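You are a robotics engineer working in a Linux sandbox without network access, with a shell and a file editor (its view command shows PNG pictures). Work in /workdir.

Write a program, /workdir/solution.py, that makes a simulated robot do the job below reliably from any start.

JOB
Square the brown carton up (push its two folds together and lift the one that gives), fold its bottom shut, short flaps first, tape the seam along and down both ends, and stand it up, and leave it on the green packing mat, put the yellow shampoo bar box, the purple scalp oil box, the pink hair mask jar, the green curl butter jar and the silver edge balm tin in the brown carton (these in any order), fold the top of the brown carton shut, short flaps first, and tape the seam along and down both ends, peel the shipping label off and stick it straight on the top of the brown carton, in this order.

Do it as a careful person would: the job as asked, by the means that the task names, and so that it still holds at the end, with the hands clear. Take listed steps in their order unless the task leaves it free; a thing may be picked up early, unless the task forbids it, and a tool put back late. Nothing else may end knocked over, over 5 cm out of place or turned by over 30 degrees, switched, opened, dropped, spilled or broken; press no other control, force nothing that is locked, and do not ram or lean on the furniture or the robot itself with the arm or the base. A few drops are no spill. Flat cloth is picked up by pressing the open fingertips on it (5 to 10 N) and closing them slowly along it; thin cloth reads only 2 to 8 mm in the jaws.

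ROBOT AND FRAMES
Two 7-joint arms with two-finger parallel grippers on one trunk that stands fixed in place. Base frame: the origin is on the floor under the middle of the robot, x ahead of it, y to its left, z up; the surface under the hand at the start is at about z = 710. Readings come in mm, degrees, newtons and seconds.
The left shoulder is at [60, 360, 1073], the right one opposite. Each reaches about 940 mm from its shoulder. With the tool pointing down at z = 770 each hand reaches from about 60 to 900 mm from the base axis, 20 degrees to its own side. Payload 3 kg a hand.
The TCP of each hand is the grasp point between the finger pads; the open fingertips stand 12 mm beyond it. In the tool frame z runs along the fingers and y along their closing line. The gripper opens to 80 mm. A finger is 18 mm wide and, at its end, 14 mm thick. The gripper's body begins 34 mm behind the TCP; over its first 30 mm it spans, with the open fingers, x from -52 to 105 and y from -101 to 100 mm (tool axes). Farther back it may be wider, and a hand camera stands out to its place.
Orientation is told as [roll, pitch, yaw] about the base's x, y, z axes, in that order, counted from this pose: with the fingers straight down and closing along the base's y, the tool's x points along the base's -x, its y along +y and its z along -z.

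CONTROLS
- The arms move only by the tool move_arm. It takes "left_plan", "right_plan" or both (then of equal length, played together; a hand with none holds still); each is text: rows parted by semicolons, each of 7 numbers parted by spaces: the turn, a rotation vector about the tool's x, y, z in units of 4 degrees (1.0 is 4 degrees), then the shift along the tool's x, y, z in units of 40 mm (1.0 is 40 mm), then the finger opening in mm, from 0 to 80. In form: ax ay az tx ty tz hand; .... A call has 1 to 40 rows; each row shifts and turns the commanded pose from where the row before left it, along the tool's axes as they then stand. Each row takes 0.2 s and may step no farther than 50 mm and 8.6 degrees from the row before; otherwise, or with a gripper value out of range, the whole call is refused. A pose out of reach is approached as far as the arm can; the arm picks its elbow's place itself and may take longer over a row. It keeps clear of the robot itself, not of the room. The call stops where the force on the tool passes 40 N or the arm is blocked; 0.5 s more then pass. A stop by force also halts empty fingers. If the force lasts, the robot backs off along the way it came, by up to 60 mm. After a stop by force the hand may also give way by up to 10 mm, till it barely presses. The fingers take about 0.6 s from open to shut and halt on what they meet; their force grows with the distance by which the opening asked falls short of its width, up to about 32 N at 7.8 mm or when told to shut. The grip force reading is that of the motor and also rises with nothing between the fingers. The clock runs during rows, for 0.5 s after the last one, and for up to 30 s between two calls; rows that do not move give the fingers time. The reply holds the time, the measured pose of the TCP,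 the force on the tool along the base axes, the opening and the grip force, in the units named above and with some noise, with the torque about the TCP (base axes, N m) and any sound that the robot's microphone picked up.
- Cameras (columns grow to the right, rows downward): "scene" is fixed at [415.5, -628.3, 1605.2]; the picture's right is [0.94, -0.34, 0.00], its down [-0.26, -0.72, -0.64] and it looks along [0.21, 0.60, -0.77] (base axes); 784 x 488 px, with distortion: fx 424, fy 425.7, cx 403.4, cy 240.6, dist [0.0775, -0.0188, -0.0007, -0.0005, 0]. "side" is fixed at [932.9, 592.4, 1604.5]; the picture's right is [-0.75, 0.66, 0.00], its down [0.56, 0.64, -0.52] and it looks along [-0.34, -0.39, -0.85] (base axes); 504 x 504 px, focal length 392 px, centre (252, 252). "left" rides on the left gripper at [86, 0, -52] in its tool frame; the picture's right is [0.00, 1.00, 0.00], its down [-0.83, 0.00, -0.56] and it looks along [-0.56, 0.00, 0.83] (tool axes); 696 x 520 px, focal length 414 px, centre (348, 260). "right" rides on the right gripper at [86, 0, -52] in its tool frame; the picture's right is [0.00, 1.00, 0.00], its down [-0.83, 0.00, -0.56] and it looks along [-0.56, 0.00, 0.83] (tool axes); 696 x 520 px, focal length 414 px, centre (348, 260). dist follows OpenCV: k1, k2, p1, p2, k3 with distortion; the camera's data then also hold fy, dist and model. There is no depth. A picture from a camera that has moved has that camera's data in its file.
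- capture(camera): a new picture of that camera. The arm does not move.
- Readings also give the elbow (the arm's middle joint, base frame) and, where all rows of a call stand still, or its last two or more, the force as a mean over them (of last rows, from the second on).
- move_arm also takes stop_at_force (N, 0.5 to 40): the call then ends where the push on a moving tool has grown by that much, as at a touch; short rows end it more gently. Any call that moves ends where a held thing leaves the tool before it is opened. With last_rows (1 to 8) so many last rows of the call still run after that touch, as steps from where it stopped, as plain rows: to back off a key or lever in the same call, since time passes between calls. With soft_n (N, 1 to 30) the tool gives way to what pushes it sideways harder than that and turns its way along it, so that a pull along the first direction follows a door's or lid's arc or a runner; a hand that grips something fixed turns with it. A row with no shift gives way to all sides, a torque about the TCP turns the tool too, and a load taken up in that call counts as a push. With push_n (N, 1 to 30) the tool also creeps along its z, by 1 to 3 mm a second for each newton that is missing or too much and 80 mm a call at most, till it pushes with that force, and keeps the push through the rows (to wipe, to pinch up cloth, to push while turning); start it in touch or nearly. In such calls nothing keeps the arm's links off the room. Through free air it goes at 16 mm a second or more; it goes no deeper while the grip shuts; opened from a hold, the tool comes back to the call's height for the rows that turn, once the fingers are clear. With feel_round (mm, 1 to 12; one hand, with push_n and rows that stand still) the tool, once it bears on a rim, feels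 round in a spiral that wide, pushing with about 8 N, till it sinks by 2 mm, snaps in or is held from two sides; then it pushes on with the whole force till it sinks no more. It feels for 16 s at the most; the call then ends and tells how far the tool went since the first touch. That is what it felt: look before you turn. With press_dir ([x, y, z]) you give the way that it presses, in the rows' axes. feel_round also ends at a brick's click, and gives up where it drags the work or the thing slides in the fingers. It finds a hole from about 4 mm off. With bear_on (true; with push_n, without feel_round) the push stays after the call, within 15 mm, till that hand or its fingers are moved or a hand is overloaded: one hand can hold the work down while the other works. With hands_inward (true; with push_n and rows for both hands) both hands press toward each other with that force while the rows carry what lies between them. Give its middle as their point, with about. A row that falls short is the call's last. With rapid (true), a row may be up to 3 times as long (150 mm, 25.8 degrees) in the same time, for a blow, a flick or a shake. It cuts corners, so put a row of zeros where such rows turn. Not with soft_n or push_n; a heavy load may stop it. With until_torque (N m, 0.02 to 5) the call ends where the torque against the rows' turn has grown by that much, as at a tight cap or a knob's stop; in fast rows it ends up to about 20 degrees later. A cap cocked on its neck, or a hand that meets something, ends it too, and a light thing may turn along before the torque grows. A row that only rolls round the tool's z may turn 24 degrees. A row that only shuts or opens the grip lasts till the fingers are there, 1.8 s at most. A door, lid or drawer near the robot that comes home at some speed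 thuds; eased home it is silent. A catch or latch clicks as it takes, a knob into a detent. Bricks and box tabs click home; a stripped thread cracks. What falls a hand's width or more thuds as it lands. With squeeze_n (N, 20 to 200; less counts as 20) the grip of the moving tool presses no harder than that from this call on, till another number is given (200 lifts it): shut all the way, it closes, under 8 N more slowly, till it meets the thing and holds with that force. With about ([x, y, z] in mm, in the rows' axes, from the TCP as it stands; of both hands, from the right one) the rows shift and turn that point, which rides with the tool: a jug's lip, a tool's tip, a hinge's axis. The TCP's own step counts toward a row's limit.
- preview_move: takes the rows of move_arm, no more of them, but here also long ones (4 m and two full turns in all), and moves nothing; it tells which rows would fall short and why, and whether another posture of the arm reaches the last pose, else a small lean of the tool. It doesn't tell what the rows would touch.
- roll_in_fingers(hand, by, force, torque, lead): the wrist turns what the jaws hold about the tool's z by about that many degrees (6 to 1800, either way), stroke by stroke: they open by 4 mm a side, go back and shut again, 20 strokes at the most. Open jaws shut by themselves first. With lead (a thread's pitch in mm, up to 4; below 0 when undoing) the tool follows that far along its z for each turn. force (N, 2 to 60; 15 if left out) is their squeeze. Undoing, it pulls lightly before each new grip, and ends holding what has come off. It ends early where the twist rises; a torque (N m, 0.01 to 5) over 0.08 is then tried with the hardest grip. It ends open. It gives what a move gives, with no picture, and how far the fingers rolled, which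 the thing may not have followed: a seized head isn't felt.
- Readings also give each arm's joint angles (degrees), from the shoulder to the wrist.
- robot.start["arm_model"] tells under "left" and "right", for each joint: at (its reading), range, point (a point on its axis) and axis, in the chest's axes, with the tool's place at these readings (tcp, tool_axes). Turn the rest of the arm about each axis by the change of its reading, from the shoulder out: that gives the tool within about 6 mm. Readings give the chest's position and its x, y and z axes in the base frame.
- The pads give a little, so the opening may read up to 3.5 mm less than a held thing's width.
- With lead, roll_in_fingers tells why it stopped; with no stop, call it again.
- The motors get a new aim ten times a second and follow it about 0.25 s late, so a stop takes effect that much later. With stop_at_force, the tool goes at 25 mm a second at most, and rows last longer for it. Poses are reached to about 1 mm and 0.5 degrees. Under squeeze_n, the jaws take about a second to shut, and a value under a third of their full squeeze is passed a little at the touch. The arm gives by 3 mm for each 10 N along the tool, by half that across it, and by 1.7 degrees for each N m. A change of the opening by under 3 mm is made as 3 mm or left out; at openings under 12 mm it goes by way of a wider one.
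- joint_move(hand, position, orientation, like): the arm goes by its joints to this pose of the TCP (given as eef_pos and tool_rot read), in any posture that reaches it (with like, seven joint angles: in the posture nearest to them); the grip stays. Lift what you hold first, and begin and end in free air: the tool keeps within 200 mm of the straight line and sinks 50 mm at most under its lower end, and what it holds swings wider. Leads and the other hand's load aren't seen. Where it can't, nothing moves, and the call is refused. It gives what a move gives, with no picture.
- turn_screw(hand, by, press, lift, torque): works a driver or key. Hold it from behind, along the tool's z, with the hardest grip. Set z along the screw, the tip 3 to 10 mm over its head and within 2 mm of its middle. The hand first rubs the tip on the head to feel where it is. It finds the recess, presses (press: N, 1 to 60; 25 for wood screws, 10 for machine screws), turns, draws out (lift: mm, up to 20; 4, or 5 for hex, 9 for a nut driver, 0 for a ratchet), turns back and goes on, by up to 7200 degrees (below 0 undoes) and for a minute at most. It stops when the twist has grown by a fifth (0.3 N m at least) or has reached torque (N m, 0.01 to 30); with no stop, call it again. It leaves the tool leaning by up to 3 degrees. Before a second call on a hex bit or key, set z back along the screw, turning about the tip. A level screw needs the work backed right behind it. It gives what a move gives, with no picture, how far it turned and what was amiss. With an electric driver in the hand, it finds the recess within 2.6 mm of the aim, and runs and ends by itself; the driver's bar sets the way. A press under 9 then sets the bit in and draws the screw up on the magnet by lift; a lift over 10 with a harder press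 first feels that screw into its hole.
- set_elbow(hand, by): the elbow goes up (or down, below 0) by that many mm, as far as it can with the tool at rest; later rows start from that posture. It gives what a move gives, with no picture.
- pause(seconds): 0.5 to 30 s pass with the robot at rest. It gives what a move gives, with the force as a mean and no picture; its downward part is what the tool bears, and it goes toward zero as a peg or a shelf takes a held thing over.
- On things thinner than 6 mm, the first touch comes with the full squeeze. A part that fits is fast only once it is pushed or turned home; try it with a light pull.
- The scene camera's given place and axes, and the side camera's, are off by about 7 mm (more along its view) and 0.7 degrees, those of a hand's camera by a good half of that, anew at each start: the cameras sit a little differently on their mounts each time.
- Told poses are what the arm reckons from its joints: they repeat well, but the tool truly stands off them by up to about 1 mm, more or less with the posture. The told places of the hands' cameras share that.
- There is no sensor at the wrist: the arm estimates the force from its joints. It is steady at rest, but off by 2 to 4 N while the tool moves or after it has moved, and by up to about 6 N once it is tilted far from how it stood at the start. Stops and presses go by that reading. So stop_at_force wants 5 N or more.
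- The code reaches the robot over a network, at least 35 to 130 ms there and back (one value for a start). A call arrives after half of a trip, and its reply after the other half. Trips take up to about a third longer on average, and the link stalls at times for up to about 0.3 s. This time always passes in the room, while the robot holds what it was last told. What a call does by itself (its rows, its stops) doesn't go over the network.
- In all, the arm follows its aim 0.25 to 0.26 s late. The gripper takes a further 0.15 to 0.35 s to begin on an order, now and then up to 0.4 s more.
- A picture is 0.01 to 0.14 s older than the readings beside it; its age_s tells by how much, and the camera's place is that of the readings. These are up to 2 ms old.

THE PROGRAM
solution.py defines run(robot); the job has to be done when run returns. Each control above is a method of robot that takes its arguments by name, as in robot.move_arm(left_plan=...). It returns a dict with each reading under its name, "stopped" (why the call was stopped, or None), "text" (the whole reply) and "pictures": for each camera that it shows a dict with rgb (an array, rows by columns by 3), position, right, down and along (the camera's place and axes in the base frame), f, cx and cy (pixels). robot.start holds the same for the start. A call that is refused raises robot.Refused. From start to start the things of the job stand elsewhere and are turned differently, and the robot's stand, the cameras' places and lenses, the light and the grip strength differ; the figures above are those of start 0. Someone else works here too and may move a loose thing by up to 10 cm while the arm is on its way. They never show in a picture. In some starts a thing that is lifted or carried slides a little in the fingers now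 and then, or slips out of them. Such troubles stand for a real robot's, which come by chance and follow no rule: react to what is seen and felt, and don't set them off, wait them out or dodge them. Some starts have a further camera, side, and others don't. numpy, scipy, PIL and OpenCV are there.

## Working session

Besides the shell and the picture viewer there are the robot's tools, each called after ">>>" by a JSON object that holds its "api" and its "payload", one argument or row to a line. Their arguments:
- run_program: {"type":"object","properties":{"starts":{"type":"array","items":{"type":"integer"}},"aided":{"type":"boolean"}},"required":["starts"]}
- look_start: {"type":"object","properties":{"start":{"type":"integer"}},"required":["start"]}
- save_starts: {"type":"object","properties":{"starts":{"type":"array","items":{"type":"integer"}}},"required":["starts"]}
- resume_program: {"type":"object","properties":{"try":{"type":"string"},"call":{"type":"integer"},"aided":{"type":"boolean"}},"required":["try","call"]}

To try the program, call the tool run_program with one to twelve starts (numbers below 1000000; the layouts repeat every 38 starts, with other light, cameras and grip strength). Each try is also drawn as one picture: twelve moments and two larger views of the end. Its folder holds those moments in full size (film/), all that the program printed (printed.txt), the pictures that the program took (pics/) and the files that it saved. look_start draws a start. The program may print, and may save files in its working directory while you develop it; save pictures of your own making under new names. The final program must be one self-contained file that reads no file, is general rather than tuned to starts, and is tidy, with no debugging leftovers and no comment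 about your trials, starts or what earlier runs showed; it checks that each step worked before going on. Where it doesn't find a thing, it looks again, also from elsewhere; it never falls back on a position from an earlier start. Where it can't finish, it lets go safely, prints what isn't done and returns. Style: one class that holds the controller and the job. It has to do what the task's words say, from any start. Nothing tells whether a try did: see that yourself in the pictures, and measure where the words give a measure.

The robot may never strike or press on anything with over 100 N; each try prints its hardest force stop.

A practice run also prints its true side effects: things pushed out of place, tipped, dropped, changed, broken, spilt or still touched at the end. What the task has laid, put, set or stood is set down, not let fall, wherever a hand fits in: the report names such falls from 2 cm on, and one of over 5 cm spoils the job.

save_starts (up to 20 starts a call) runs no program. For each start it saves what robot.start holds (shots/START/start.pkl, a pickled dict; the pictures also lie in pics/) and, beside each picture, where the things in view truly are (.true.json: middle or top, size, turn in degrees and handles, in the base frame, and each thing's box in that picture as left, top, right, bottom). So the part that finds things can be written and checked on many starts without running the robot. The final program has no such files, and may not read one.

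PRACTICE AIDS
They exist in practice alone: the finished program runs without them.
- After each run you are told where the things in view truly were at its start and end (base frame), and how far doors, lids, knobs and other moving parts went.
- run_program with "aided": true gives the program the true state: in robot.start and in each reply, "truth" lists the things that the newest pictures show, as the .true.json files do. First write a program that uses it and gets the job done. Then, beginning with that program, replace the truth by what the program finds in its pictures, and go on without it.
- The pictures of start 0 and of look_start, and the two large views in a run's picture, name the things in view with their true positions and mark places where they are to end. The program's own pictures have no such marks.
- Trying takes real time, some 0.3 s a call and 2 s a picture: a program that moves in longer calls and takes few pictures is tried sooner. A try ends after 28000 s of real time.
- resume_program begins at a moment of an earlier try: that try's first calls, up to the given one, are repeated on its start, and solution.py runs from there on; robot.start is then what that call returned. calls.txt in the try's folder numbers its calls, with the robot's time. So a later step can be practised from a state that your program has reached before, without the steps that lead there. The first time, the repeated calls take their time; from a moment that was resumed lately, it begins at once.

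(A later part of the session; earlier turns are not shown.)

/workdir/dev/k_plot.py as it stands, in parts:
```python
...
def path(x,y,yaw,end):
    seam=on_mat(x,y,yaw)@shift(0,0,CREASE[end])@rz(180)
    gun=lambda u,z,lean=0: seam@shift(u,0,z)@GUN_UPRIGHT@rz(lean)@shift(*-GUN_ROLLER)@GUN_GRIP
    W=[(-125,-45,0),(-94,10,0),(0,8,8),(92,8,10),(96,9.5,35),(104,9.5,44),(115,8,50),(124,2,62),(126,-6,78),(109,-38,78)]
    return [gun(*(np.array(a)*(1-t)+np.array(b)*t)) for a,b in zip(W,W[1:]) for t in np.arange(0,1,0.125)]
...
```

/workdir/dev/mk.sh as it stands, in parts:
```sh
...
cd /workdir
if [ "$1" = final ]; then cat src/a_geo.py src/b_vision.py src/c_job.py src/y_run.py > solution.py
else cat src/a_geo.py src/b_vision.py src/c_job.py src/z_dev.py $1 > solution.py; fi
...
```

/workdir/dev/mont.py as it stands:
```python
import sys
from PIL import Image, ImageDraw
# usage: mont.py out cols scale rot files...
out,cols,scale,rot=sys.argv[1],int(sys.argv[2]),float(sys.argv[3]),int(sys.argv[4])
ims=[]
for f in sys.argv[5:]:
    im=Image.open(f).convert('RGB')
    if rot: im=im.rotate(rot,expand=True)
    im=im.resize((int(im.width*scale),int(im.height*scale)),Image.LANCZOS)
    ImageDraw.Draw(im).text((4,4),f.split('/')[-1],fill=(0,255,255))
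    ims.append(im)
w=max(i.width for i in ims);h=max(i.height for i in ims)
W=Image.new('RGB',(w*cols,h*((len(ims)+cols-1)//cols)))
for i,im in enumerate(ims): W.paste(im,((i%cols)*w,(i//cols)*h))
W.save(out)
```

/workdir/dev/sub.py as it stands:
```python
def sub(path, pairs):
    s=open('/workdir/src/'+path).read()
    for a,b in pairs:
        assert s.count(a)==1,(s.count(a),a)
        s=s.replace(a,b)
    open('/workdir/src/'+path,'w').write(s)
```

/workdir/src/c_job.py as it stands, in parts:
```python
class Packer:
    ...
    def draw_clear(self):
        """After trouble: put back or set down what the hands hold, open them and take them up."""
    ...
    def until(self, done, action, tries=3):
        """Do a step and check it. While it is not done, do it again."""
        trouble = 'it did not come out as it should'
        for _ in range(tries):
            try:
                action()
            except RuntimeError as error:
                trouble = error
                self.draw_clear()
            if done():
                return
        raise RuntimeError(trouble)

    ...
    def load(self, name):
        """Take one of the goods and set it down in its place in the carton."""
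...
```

View /workdir/runs/094_start205/film.png

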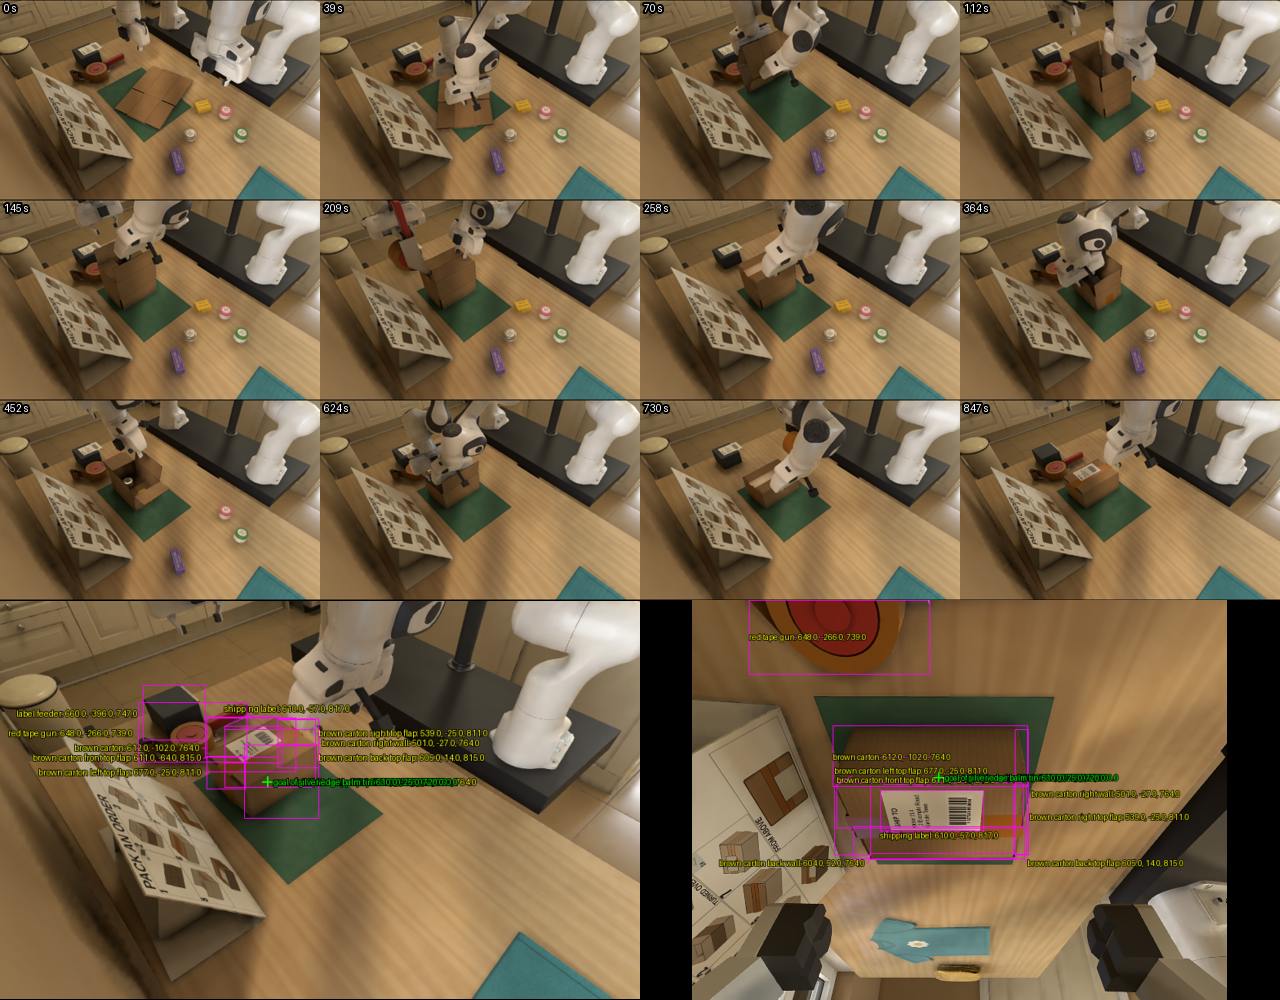

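```bash
cd /workdir; cat > dev/chk_run.py <<'E'
"""python dev/chk_run.py RUNNO : montages of the end view, the tape's tails (bottom, top) and the filled carton"""
import sys,glob,json,numpy as np
from PIL import Image, ImageDraw
rows=[]
for r in sorted(glob.glob('/workdir/runs/%s_start*'%sys.argv[1])):
    P=[]
    for f in sorted(glob.glob(r+'/pics/*.png')):
        d=json.load(open(f[:-4]+'.json'))
        if f.endswith(('left.png','right.png')): P.append((f,np.array(d['position']),np.array(d['along']),np.array(d['right'])))
    # tail views: picture's right along y; looking forward (near tail) or steeply back (far tail)
    far=[i for i,(f,p,a,_) in enumerate(P) if abs(a[1])<0.2 and abs(np.degrees(np.arctan2(a[0],-a[2]))-45)<3]
    pick=[]
    for i in (far[0],far[-1]) if far else (): pick+=[P[i-1][0],P[i][0]]
    rows.append((r[-3:],pick+[P[-1][0]]))
for k in range(0,len(rows),6):
    W=Image.new('RGB',(5*313,234*len(rows[k:k+6])))
    for j,(n,fs) in enumerate(rows[k:k+6]):
        for i,f in enumerate(fs):
            im=Image.open(f).convert('RGB').resize((313,234),Image.LANCZOS); ImageDraw.Draw(im).text((3,3),n+' '+f.split('/')[-1],fill=(0,255,255)); W.paste(im,(i*313,j*234))
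    W.save('/tmp/c%d.png'%(k//6))
E
python dev/chk_run.py 094
```

```text
(no output)
```

View /tmp/c0.png

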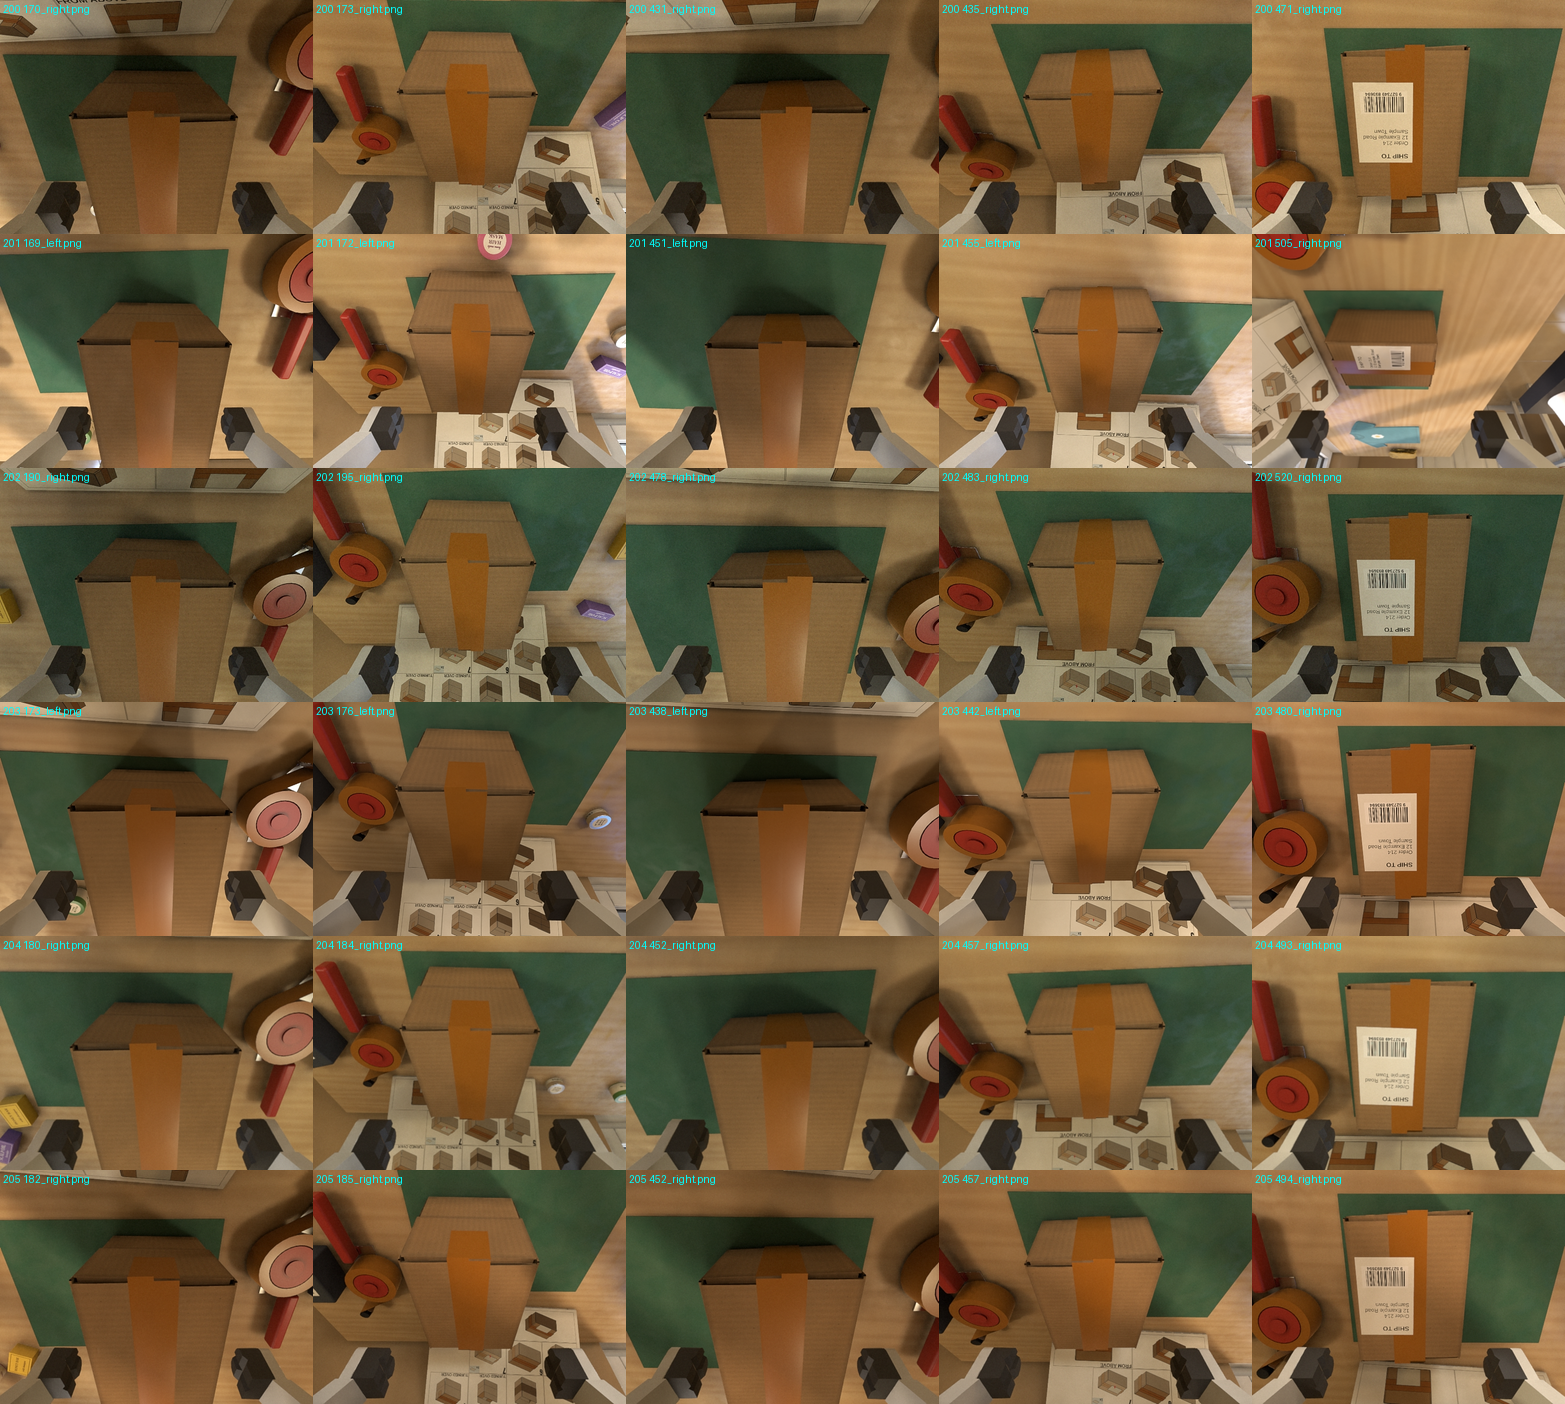

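View /tmp/c1.png

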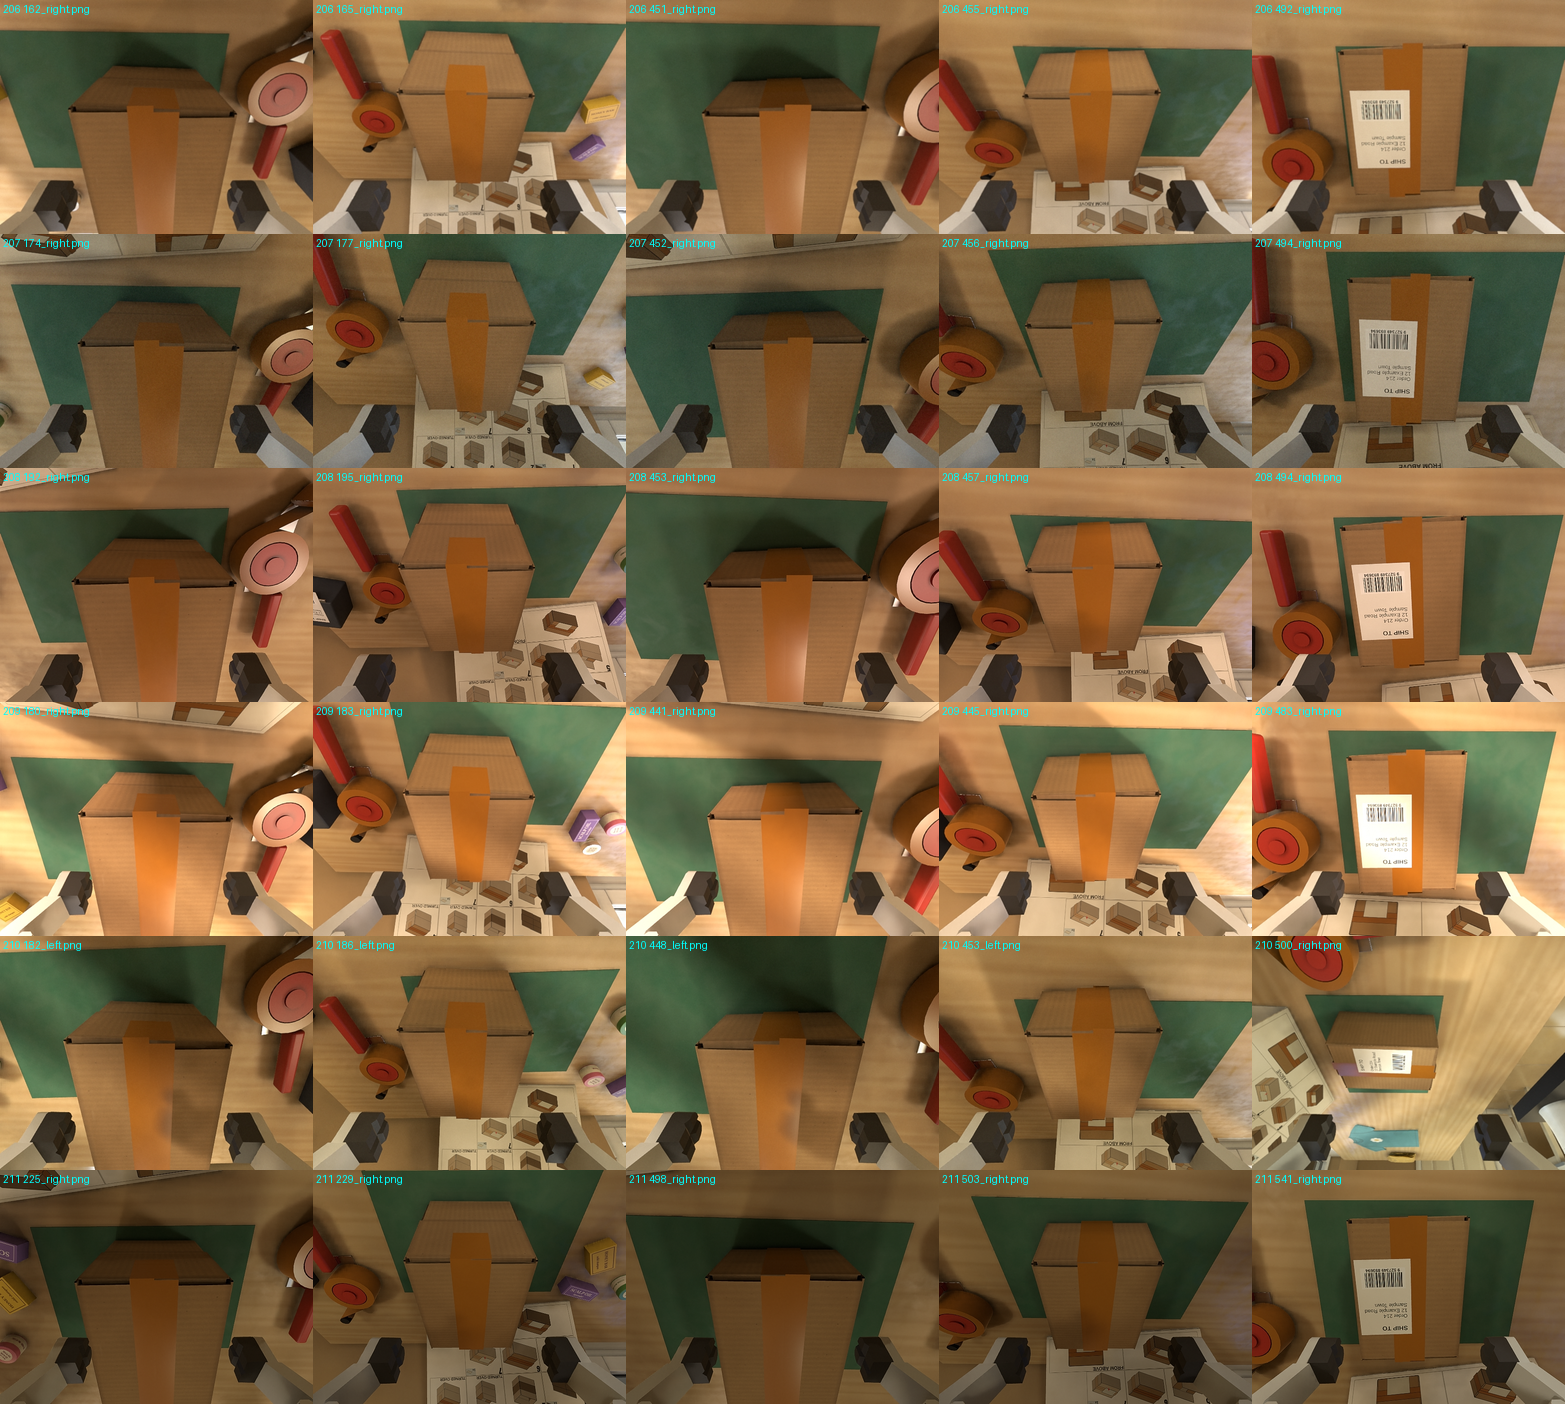

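```bash
cd /workdir; python - <<'E'
import glob,json,numpy as np,subprocess
fs=sorted(glob.glob('runs/094_start209/pics/*_left.png'))
print(' '.join(f[-12:-9] for f in fs))
E
grep -h -E 'SEEK.*tape gun.*tilt ([1-9][0-9]+) ' runs/0[6-9]*/log.txt -H | cut -c1-130 | head -30; ls -d runs/0[6-9]*_start* | wc -l; grep -l 'the held thing left' runs/0[6-9]*/log.txt | wc -l;  grep -E "TROUBLE.*held thing left" runs/0[6-9]*/log.txt | sed -E 's/TROUBLE.*\) \[/[/' | cut -c1-140
```

```text
000 002 004 019 030 041 060 074 086 096 107 177 212 228 238 241 243 245 247 249 252 266 270 284 287 301 304 318 321 335 345 356 366 379 438 480
146
32
runs/073_start12/log.txt:[('tape_seam', 1236), ('put_gun_back', 1159), ('put_down', 760)]
runs/073_start12/log.txt:[('load', 1415)]
runs/073_start2/log.txt:[('load', 1405), ('pick', 1385)]
runs/073_start2/log.txt:[('load', 1405), ('pick', 1385)]
runs/078_start124/log.txt:[('load', 1405), ('pick', 1385)]
runs/082_start131/log.txt:[('load', 1441)]
runs/082_start134/log.txt:[('load', 1431), ('pick', 1411)]
runs/082_start136/log.txt:[('load', 1442)]
runs/082_start137/log.txt:[('load', 1441)]
runs/082_start140/log.txt:[('load', 1441)]
runs/082_start142/log.txt:[('load', 1441)]
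runs/083_start3/log.txt:TROUBLE a hand did not get where it was sent (stopped in row 10 (left hand): the held thing left the tool; the comma
runs/084_start131/log.txt:[('load', 1481), ('carry', 1429)]
runs/084_start131/log.txt:[('tape_seam', 1227)]
runs/084_start132/log.txt:[('grab', 1175)]
runs/084_start134/log.txt:[('load', 1482)]
runs/084_start134/log.txt:[('tape_seam', 1227)]
runs/084_start140/log.txt:[('tape_seam', 1227)]
runs/084_start140/log.txt:[('load', 1481), ('carry', 1429)]
runs/084_start140/log.txt:[('load', 1481), ('carry', 1429)]
runs/088_start134/log.txt:[('load', 1498), ('carry', 1446)]
runs/088_start147/log.txt:[('load', 1500)]
runs/088_start154/log.txt:[('load', 1498), ('carry', 1446)]
runs/088_start154/log.txt:[('load', 1498), ('carry', 1446)]
runs/088_start155/log.txt:[('tape_seam', 1283), ('put_gun_back', 1200), ('put_down', 786)]
runs/088_start156/log.txt:[('load', 1500)]
runs/088_start159/log.txt:[('tape_seam', 1251)]
runs/089_start152/log.txt:[('load', 1563), ('carry', 1509)]
runs/089_start152/log.txt:[('tape_seam', 1345), ('put_gun_back', 1261)]
runs/089_start155/log.txt:[('load', 1563), ('carry', 1509)]
runs/089_start159/log.txt:[('load', 1563), ('carry', 1509)]
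runs/092_start169/log.txt:[('load', 1639), ('carry', 1871), ('carry', 1584)]
runs/092_start169/log.txt:[('tape_seam', 1386)]
runs/092_start171/log.txt:[('load', 1639), ('carry', 1871), ('carry', 1584)]
runs/092_start171/log.txt:[('tape_seam', 1386)]
runs/092_start172/log.txt:[('load', 1639), ('carry', 1871), ('carry', 1584)]
runs/092_start175/log.txt:[('load', 1639), ('carry', 1871), ('carry', 1584)]
runs/092_start180/log.txt:[('load', 1639), ('carry', 1871), ('carry', 1584)]
```

```bash
cd /workdir; python dev/mont.py /tmp/m.png 3 0.6 0 runs/094_start209/pics/{266,284,301,318,335,345}_left.png; for r in 084_start131 084_start132 084_start134 084_start140 088_start155 088_start159 089_start152 092_start169 092_start171; do echo "== $r"; n=$(grep -n -E "TROUBLE.*held thing left.*(tape_seam|grab)" runs/$r/log.txt | head -1 | cut -d: -f1); sed -n "$((n-2)),$((n+30))p" runs/$r/log.txt | grep -E 'SEEK|TROUBLE|held thing' | sed -E 's/ (bbf|fbf|lbf|rbf|lw|rw|btf|ftf|ltf|rtf)=-?[0-9]+//g; s/stopped in.*//' | cut -c1-170 | head -6; tail -2 runs/$r/printed.txt | cut -c1-150; done
```

```text
== 084_start131
 664 #340 tape_seam:1227     [589,159,1024] F[1,-1,1] M0.13 o67.6 | [565,-309,786] F[0,1,0] M-0.24 o0.0 C[613,-134,764] y179 t90 
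TROUBLE a hand did not get where it was sent (
SEEK 75 tape gun 2 [597,-313,739] -8 tilt 0 () err [0.7,-0.1]
689 undone tape_seam
The carton is packed, taped and labelled.
== 084_start132
 690 #358 grab:1175          [610,203,1030] F[0,1,0] M0.09 o80.0 | [649,-242,779] F[0,1,0] M0.08 o0.0 C[643,-102,764] y178 t90 
TROUBLE a hand did not get where it was sent (
SEEK 76 tape gun 2 [685,-231,739] 6 tilt 0 () err [0.6,-0.0]
690  (stopped in row 3 (right hand): the held thing left the tool; the command ('grab', 1175)
The carton is packed, taped and labelled.
== 084_start134
 710 #362 tape_seam:1227     [596,113,953] F[1,0,0] M0.06 o67.8 | [708,-218,873] F[1,1,0] M0.14 o0.0 C[657,-55,764] y174 t90 
TROUBLE a hand did not get where it was sent (
SEEK 77 tape gun 2 [769,-222,739] 13 tilt 0 () err [-0.4,1.3]
735 undone tape_seam
The carton is packed, taped and labelled.
== 084_start140
 168 #92 tape_seam:1227     [551,27,983] F[0,0,-1] M-0.14 o67.9 | [620,-218,930] F[1,0,1] M0.13 o0.0 C[637,-52,838] y0 t90 G[651,-186,745] t2 heard: thud 
TROUBLE a hand did not get where it was sent (
SEEK 29 tape gun 2 [652,-187,739] -26 tilt 0 () err [0.3,-2.2]
546  (stopped in row 19 (left hand): the held thing left the tool; the command ('carry', 1429)
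The carton is packed, taped and labelled.
== 088_start155
 284 #151 put_down:786       [660,243,1019] F[-2,0,1] M-0.24 o79.9 | [526,-188,975] F[0,1,2] M-0.02 o0.0 C[631,-11,838] y-9 t90 G[591,-60,786] t101 heard: thud 
TROUBLE a hand did not get where it was sent (
570 undone tape_seam
Stopped, as the tape gun is nowhere to be seen. Not done: tape the bottom, stand the carton up, put the goods in, fold the top, tape the top, stick th
== 088_start159
TROUBLE a hand did not get where it was sent (
472 undone tape_seam
Stopped, as the tape gun is nowhere to be seen. Not done: tape the bottom, stand the carton up, put the goods in, fold the top, tape the top, stick th
== 089_start152
 834 #432 put_gun_back:1261  [674,193,947] F[-1,-1,0] M-0.07 o79.8 | [545,-252,789] F[0,1,-2] M0.11 o0.0 C[645,-99,764] y179 t90 heard: snap 
TROUBLE a hand did not get where it was sent (
SEEK 96 tape gun 2 [572,-253,741] -1 tilt 2 () err [0.2,-1.6]
SEEK 98 tape gun 2 [573,-252,739] -1 tilt 0 () err [0.6,-0.9]
834  (stopped in row 24 (right hand): the held thing left the tool; the comman ('put_gun_back', 1261)
The carton is packed, taped and labelled.
== 092_start169
 802 #419 tape_seam:1386     [518,-62,834] F[-2,2,5] M0.02 o39.7 | [598,-228,842] F[1,1,0] M0.17 o0.0 C[610,-136,764] y-179 t90 
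TROUBLE a hand did not get where it was sent (
SEEK 93 tape gun 2 [588,-284,739] -13 tilt 0 () err [1.5,1.2]
827 undone <lambda>
The carton is packed, taped and labelled.
== 092_start171
 835 #431 tape_seam:1386     [527,-58,833] F[0,-2,6] M-0.01 o39.2 | [618,-231,837] F[1,-1,0] M0.07 o0.0 C[616,-130,764] y-179 t90 
TROUBLE a hand did not get where it was sent (
SEEK 91 tape gun 2 [618,-259,739] -23 tilt 0 () err [-0.3,-1.6]
862 undone <lambda>
The carton is packed, taped and labelled.
```

View /tmp/m.png

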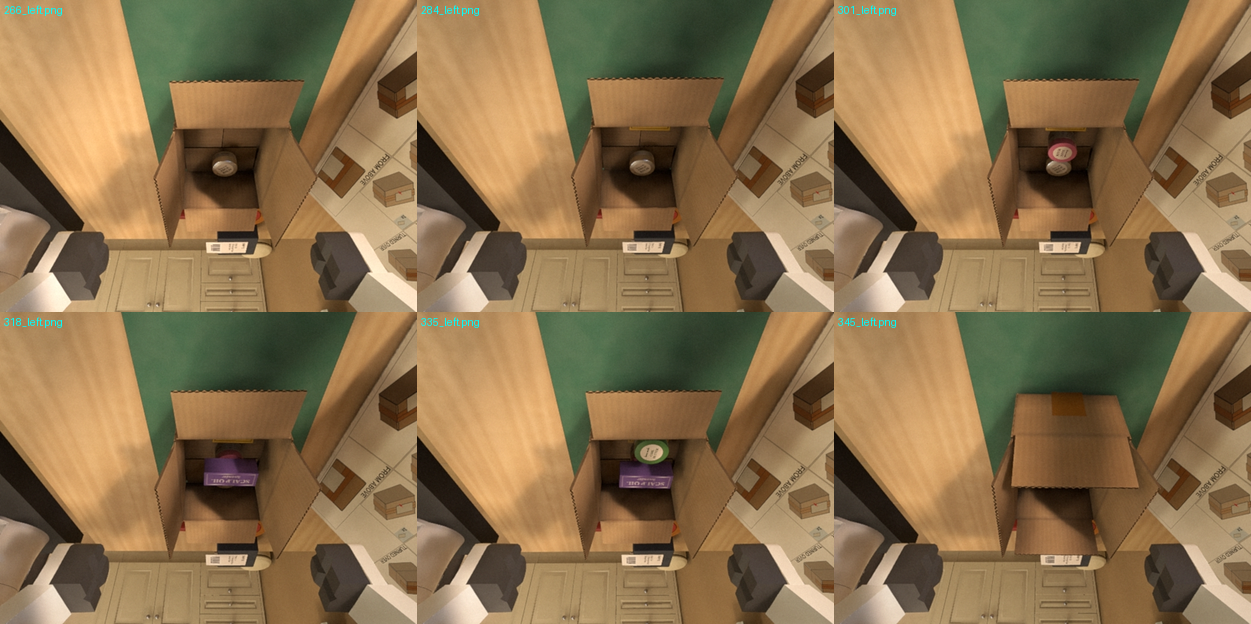

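```bash
cd /workdir; python - <<'E'
import sys; sys.path.insert(0,'dev')
from sub import sub
sub('c_job.py',[('''                trouble = error
                self.draw_clear()
''','''                trouble = error
                print('Interrupted, as %s.' % error)
                self.draw_clear()
''')])
E
dev/mk.sh final; mkdir -p v/src_1415; cp src/* solution.py v/src_1415/
```

```text
(no output)
```

>>> {"api": "run_program", "payload": {
  "starts": [212,213,214,215,216,217,218,219,220,221,222,223]
}}

```text
start 212: the program ran to its end; ended at 831 s after 427 calls; force stops 0; side effects: none; picture: runs/095_start212/film.png
truly, at the start (base frame, mm): brown carton middle [641.0, 58.0, 714.0], turned -90.0 degrees; green packing mat top [610.0, 5.0, 712.0], turned -90.0 degrees; yellow shampoo bar box middle [849.0, 314.0, 725.0], turned -22.0 degrees; brown carton inside top [597.0, 59.0, 790.0], turned -90.0 degrees; purple scalp oil box middle [734.0, 372.0, 727.0], turned -137.0 degrees; pink hair mask jar middle [342.0, 191.0, 731.0], turned -144.0 degrees; green curl butter jar middle [493.0, 421.0, 731.0], turned 4.0 degrees; silver edge balm tin middle [655.0, 256.0, 724.0], turned -68.0 degrees; shipping label middle [545.0, -449.0, 785.0], turned -74.0 degrees; brown carton back bottom flap middle [551.0, -91.0, 723.0], turned to 0.0 degrees (shut 90.0, open 0.0); brown carton right bottom flap middle [555.0, -121.0, 716.0], turned to -0.0 degrees (shut 90.0, open 0.0); brown carton back wall middle [640.0, -91.0, 723.0], turned to 178.0 degrees (shut 90.0, open 0.0); brown carton right wall middle [640.0, -122.0, 716.0], turned to 2.0 degrees (shut 90.0, open 0.0); red tape gun middle [606.0, -277.0, 739.0], turned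 1.0 degrees; brown carton left bottom flap middle [557.0, 89.0, 720.0], turned to 0.0 degrees (shut 90.0, open 0.0); brown carton left wall middle [641.0, 89.0, 720.0], turned to 2.0 degrees (shut 90.0, open 0.0)
truly, at the end (base frame, mm): brown carton middle [612.0, -135.0, 764.0], turned -180.0 degrees; green packing mat top [610.0, 5.0, 712.0], turned -90.0 degrees; yellow shampoo bar box middle [539.0, -55.0, 734.0], turned 93.0 degrees; brown carton inside top [611.0, -58.0, 720.0], turned -180.0 degrees; purple scalp oil box middle [611.0, -53.0, 774.0], turned -90.0 degrees; silver edge balm tin middle [671.0, -51.0, 733.0], turned 22.0 degrees; shipping label middle [611.0, -88.0, 817.0], turned -90.0 degrees; brown carton front top flap middle [611.0, -97.0, 815.0], turned to 90.2 degrees (shut 90.0, open 0.0); brown carton back top flap middle [604.0, -19.0, 815.0], turned to 90.1 degrees (shut 90.0, open 0.0); red tape gun middle [610.0, -282.0, 739.0], turned 1.0 degrees; brown carton back wall middle [604.0, 19.0, 764.0], turned to 92.6 degrees (shut 90.0, open 0.0); label feeder middle [570.0, -442.0, 747.0], turned -74.0 degrees; brown carton right top flap middle [539.0, -57.0, 811.0], turned to 89.9 degrees (shut 90.0, open 0.0); brown carton left top flap middle [677.0, -59.0, 811.0], turned to 89.9 degrees (shut 90.0, open 0.0); brown carton right wall middle [501.0, -59.0, 764.0], turned to 87.4 degrees (shut 90.0, open 0.0); brown carton front bottom flap middle [611.0, -97.0, 714.0], turned to 90.0 degrees (shut 90.0, open 0.0)
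truly, parts that move: brown carton back bottom flap turns from 90 (shut) to 0 (open) degrees: 0 at the start, -2.3 to 90.3 on the way, 90 at the end; brown carton right bottom flap turns from 90 (shut) to 0 (open) degrees: -0 at the start, -0 to 151.6 on the way, 89.7 at the end; brown carton back wall turns from 90 (shut) to 0 (open) degrees: 178 at the start, 45 to 178 on the way, 92.6 at the end; brown carton right wall turns from 90 (shut) to 0 (open) degrees: 2 at the start, 2 to 135 on the way, 87.4 at the end; brown carton left bottom flap turns from 90 (shut) to 0 (open) degrees: 0 at the start, 0 to 154.9 on the way, 89.7 at the end; brown carton left wall turns from 90 (shut) to 0 (open) degrees: 2 at the start, 2 to 135 on the way, 87.4 at the end; brown carton front bottom flap turns from 90 (shut) to 0 (open) degrees: 0 at the start, -1.3 to 90.3 on the way, 90 at the end; brown carton right top flap turns from 90 (shut) to 0 (open) degrees: -0 at the start, -142.8 to 105 on the way, 89.9 at the end
The carton is packed, taped and labelled.

start 213: the program ran to its end; ended at 854 s after 453 calls; force stops 0; side effects: none; picture: runs/095_start213/film.png
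truly, at the start (base frame, mm): brown carton middle [672.0, 181.0, 714.0], turned -110.0 degrees; green packing mat top [660.0, 155.0, 712.0], turned -90.0 degrees; yellow shampoo bar box middle [653.0, 620.0, 725.0], turned 160.0 degrees; brown carton inside top [630.0, 197.0, 790.0], turned -110.0 degrees; purple scalp oil box middle [784.0, 450.0, 727.0], turned -1.0 degrees; pink hair mask jar middle [575.0, 424.0, 731.0], turned 15.0 degrees; green curl butter jar middle [663.0, 429.0, 731.0], turned 100.0 degrees; silver edge balm tin middle [454.0, 95.0, 724.0], turned -145.0 degrees; shipping label middle [574.0, -307.0, 785.0], turned -99.0 degrees; brown carton back bottom flap middle [537.0, 72.0, 723.0], turned to 0.0 degrees (shut 90.0, open 0.0); brown carton right bottom flap middle [530.0, 42.0, 716.0], turned to -0.0 degrees (shut 90.0, open 0.0); brown carton back wall middle [620.0, 41.0, 723.0], turned to 178.0 degrees (shut 90.0, open 0.0); brown carton right wall middle [609.0, 13.0, 716.0], turned to 2.0 degrees (shut 90.0, open 0.0); brown carton right top flap middle [689.0, -17.0, 716.0], turned to -0.0 degrees (shut 90.0, open 0.0); brown carton back top flap middle [703.0, 10.0, 723.0], turned to 0.0 degrees (shut 90.0, open 0.0); brown carton left bottom flap middle [603.0, 239.0, 720.0], turned to 0.0 degrees (shut 90.0, open 0.0)
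truly, at the end (base frame, mm): brown carton middle [642.0, -4.0, 764.0], turned 176.0 degrees; green packing mat top [660.0, 155.0, 712.0], turned -90.0 degrees; yellow shampoo bar box middle [578.0, 83.0, 734.0], turned -94.0 degrees; brown carton inside top [647.0, 73.0, 720.0], turned 176.0 degrees; pink hair mask jar middle [648.0, 80.0, 736.0], turned 102.0 degrees; green curl butter jar middle [583.0, 85.0, 770.0], turned -174.0 degrees; silver edge balm tin middle [706.0, 78.0, 733.0], turned 78.0 degrees; shipping label middle [644.0, 43.0, 817.0], turned -94.0 degrees; brown carton front top flap middle [644.0, 34.0, 815.0], turned to 90.3 degrees (shut 90.0, open 0.0); brown carton back top flap middle [643.0, 112.0, 815.0], turned to 90.1 degrees (shut 90.0, open 0.0); brown carton back wall middle [646.0, 150.0, 764.0], turned to 92.6 degrees (shut 90.0, open 0.0); brown carton right top flap middle [575.0, 79.0, 811.0], turned to 89.9 degrees (shut 90.0, open 0.0); label feeder middle [600.0, -311.0, 747.0], turned -99.0 degrees; brown carton left top flap middle [712.0, 67.0, 811.0], turned to 90.0 degrees (shut 90.0, open 0.0); red tape gun middle [751.0, -138.0, 739.0], turned -1.0 degrees; brown carton right wall middle [537.0, 80.0, 764.0], turned to 87.4 degrees (shut 90.0, open 0.0)
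truly, parts that move: brown carton back bottom flap turns from 90 (shut) to 0 (open) degrees: 0 at the start, -2 to 90.3 on the way, 90 at the end; brown carton right bottom flap turns from 90 (shut) to 0 (open) degrees: -0 at the start, -0 to 152.9 on the way, 89.7 at the end; brown carton back wall turns from 90 (shut) to 0 (open) degrees: 178 at the start, 45 to 178 on the way, 92.6 at the end; brown carton right wall turns from 90 (shut) to 0 (open) degrees: 2 at the start, 2 to 135 on the way, 87.4 at the end; brown carton right top flap turns from 90 (shut) to 0 (open) degrees: -0 at the start, -141.4 to 104.6 on the way, 89.9 at the end; brown carton back top flap turns from 90 (shut) to 0 (open) degrees: 0 at the start, -34.3 to 90.3 on the way, 90.1 at the end; brown carton left bottom flap turns from 90 (shut) to 0 (open) degrees: 0 at the start, 0 to 153.8 on the way, 89.7 at the end; brown carton front bottom flap turns from 90 (shut) to 0 (open) degrees: 0 at the start, -1.3 to 90.3 on the way, 90 at the end
The carton is packed, taped and labelled.

start 214: the program ran to its end; ended at 890 s after 453 calls; force stops 0; side effects: none; picture: runs/095_start214/film.png
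truly, at the start (base frame, mm): brown carton middle [646.0, 50.0, 714.0], turned -93.0 degrees; green packing mat top [610.0, 5.0, 712.0], turned -90.0 degrees; yellow shampoo bar box middle [527.0, 248.0, 725.0], turned 109.0 degrees; brown carton inside top [601.0, 53.0, 790.0], turned -93.0 degrees; purple scalp oil box middle [543.0, 450.0, 727.0], turned 14.0 degrees; pink hair mask jar middle [501.0, 357.0, 731.0], turned -110.0 degrees; green curl butter jar middle [357.0, 234.0, 731.0], turned 75.0 degrees; silver edge balm tin middle [684.0, 265.0, 724.0], turned -72.0 degrees; shipping label middle [565.0, -456.0, 785.0], turned -78.0 degrees; brown carton back bottom flap middle [549.0, -95.0, 723.0], turned to 0.0 degrees (shut 90.0, open 0.0); brown carton right bottom flap middle [552.0, -125.0, 716.0], turned to -0.0 degrees (shut 90.0, open 0.0); brown carton right wall middle [637.0, -130.0, 716.0], turned to 2.0 degrees (shut 90.0, open 0.0); brown carton back wall middle [638.0, -99.0, 723.0], turned to 178.0 degrees (shut 90.0, open 0.0); red tape gun middle [672.0, -292.0, 739.0], turned -2.0 degrees; brown carton right top flap middle [721.0, -134.0, 716.0], turned to -0.0 degrees (shut 90.0, open 0.0); brown carton back top flap middle [727.0, -104.0, 723.0], turned to 0.0 degrees (shut 90.0, open 0.0)
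truly, at the end (base frame, mm): brown carton middle [621.0, -136.0, 764.0], turned 179.0 degrees; green packing mat top [610.0, 5.0, 712.0], turned -90.0 degrees; yellow shampoo bar box middle [553.0, -49.0, 734.0], turned -91.0 degrees; brown carton inside top [623.0, -60.0, 720.0], turned 179.0 degrees; purple scalp oil box middle [626.0, -53.0, 774.0], turned 89.0 degrees; pink hair mask jar middle [624.0, -51.0, 736.0], turned -51.0 degrees; green curl butter jar middle [559.0, -50.0, 770.0], turned 164.0 degrees; silver edge balm tin middle [683.0, -51.0, 733.0], turned 16.0 degrees; shipping label middle [606.0, -91.0, 817.0], turned -91.0 degrees; brown carton front top flap middle [622.0, -98.0, 815.0], turned to 90.3 degrees (shut 90.0, open 0.0); brown carton back top flap middle [617.0, -21.0, 815.0], turned to 90.1 degrees (shut 90.0, open 0.0); red tape gun middle [674.0, -299.0, 739.0], turned -3.0 degrees; brown carton back wall middle [618.0, 17.0, 764.0], turned to 92.6 degrees (shut 90.0, open 0.0); brown carton right top flap middle [551.0, -57.0, 811.0], turned to 89.9 degrees (shut 90.0, open 0.0); label feeder middle [591.0, -451.0, 747.0], turned -78.0 degrees; brown carton left top flap middle [688.0, -63.0, 811.0], turned to 90.0 degrees (shut 90.0, open 0.0)
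truly, parts that move: brown carton back bottom flap turns from 90 (shut) to 0 (open) degrees: 0 at the start, -2.3 to 90.3 on the way, 90 at the end; brown carton right bottom flap turns from 90 (shut) to 0 (open) degrees: -0 at the start, -0 to 150.9 on the way, 89.7 at the end; brown carton right wall turns from 90 (shut) to 0 (open) degrees: 2 at the start, 2 to 135 on the way, 87.4 at the end; brown carton back wall turns from 90 (shut) to 0 (open) degrees: 178 at the start, 45 to 178 on the way, 92.6 at the end; brown carton right top flap turns from 90 (shut) to 0 (open) degrees: -0 at the start, -143.7 to 104.6 on the way, 89.9 at the end; brown carton back top flap turns from 90 (shut) to 0 (open) degrees: 0 at the start, -34.1 to 90.3 on the way, 90.1 at the end; brown carton left bottom flap turns from 90 (shut) to 0 (open) degrees: 0 at the start, 0 to 154 on the way, 89.7 at the end; brown carton front bottom flap turns from 90 (shut) to 0 (open) degrees: 0 at the start, -1.2 to 90.3 on the way, 90 at the end
Interrupted, as a hand did not get where it was sent (stopped in row 6 (left hand): the held thing left the tool; the commanded pose is now the measured one).
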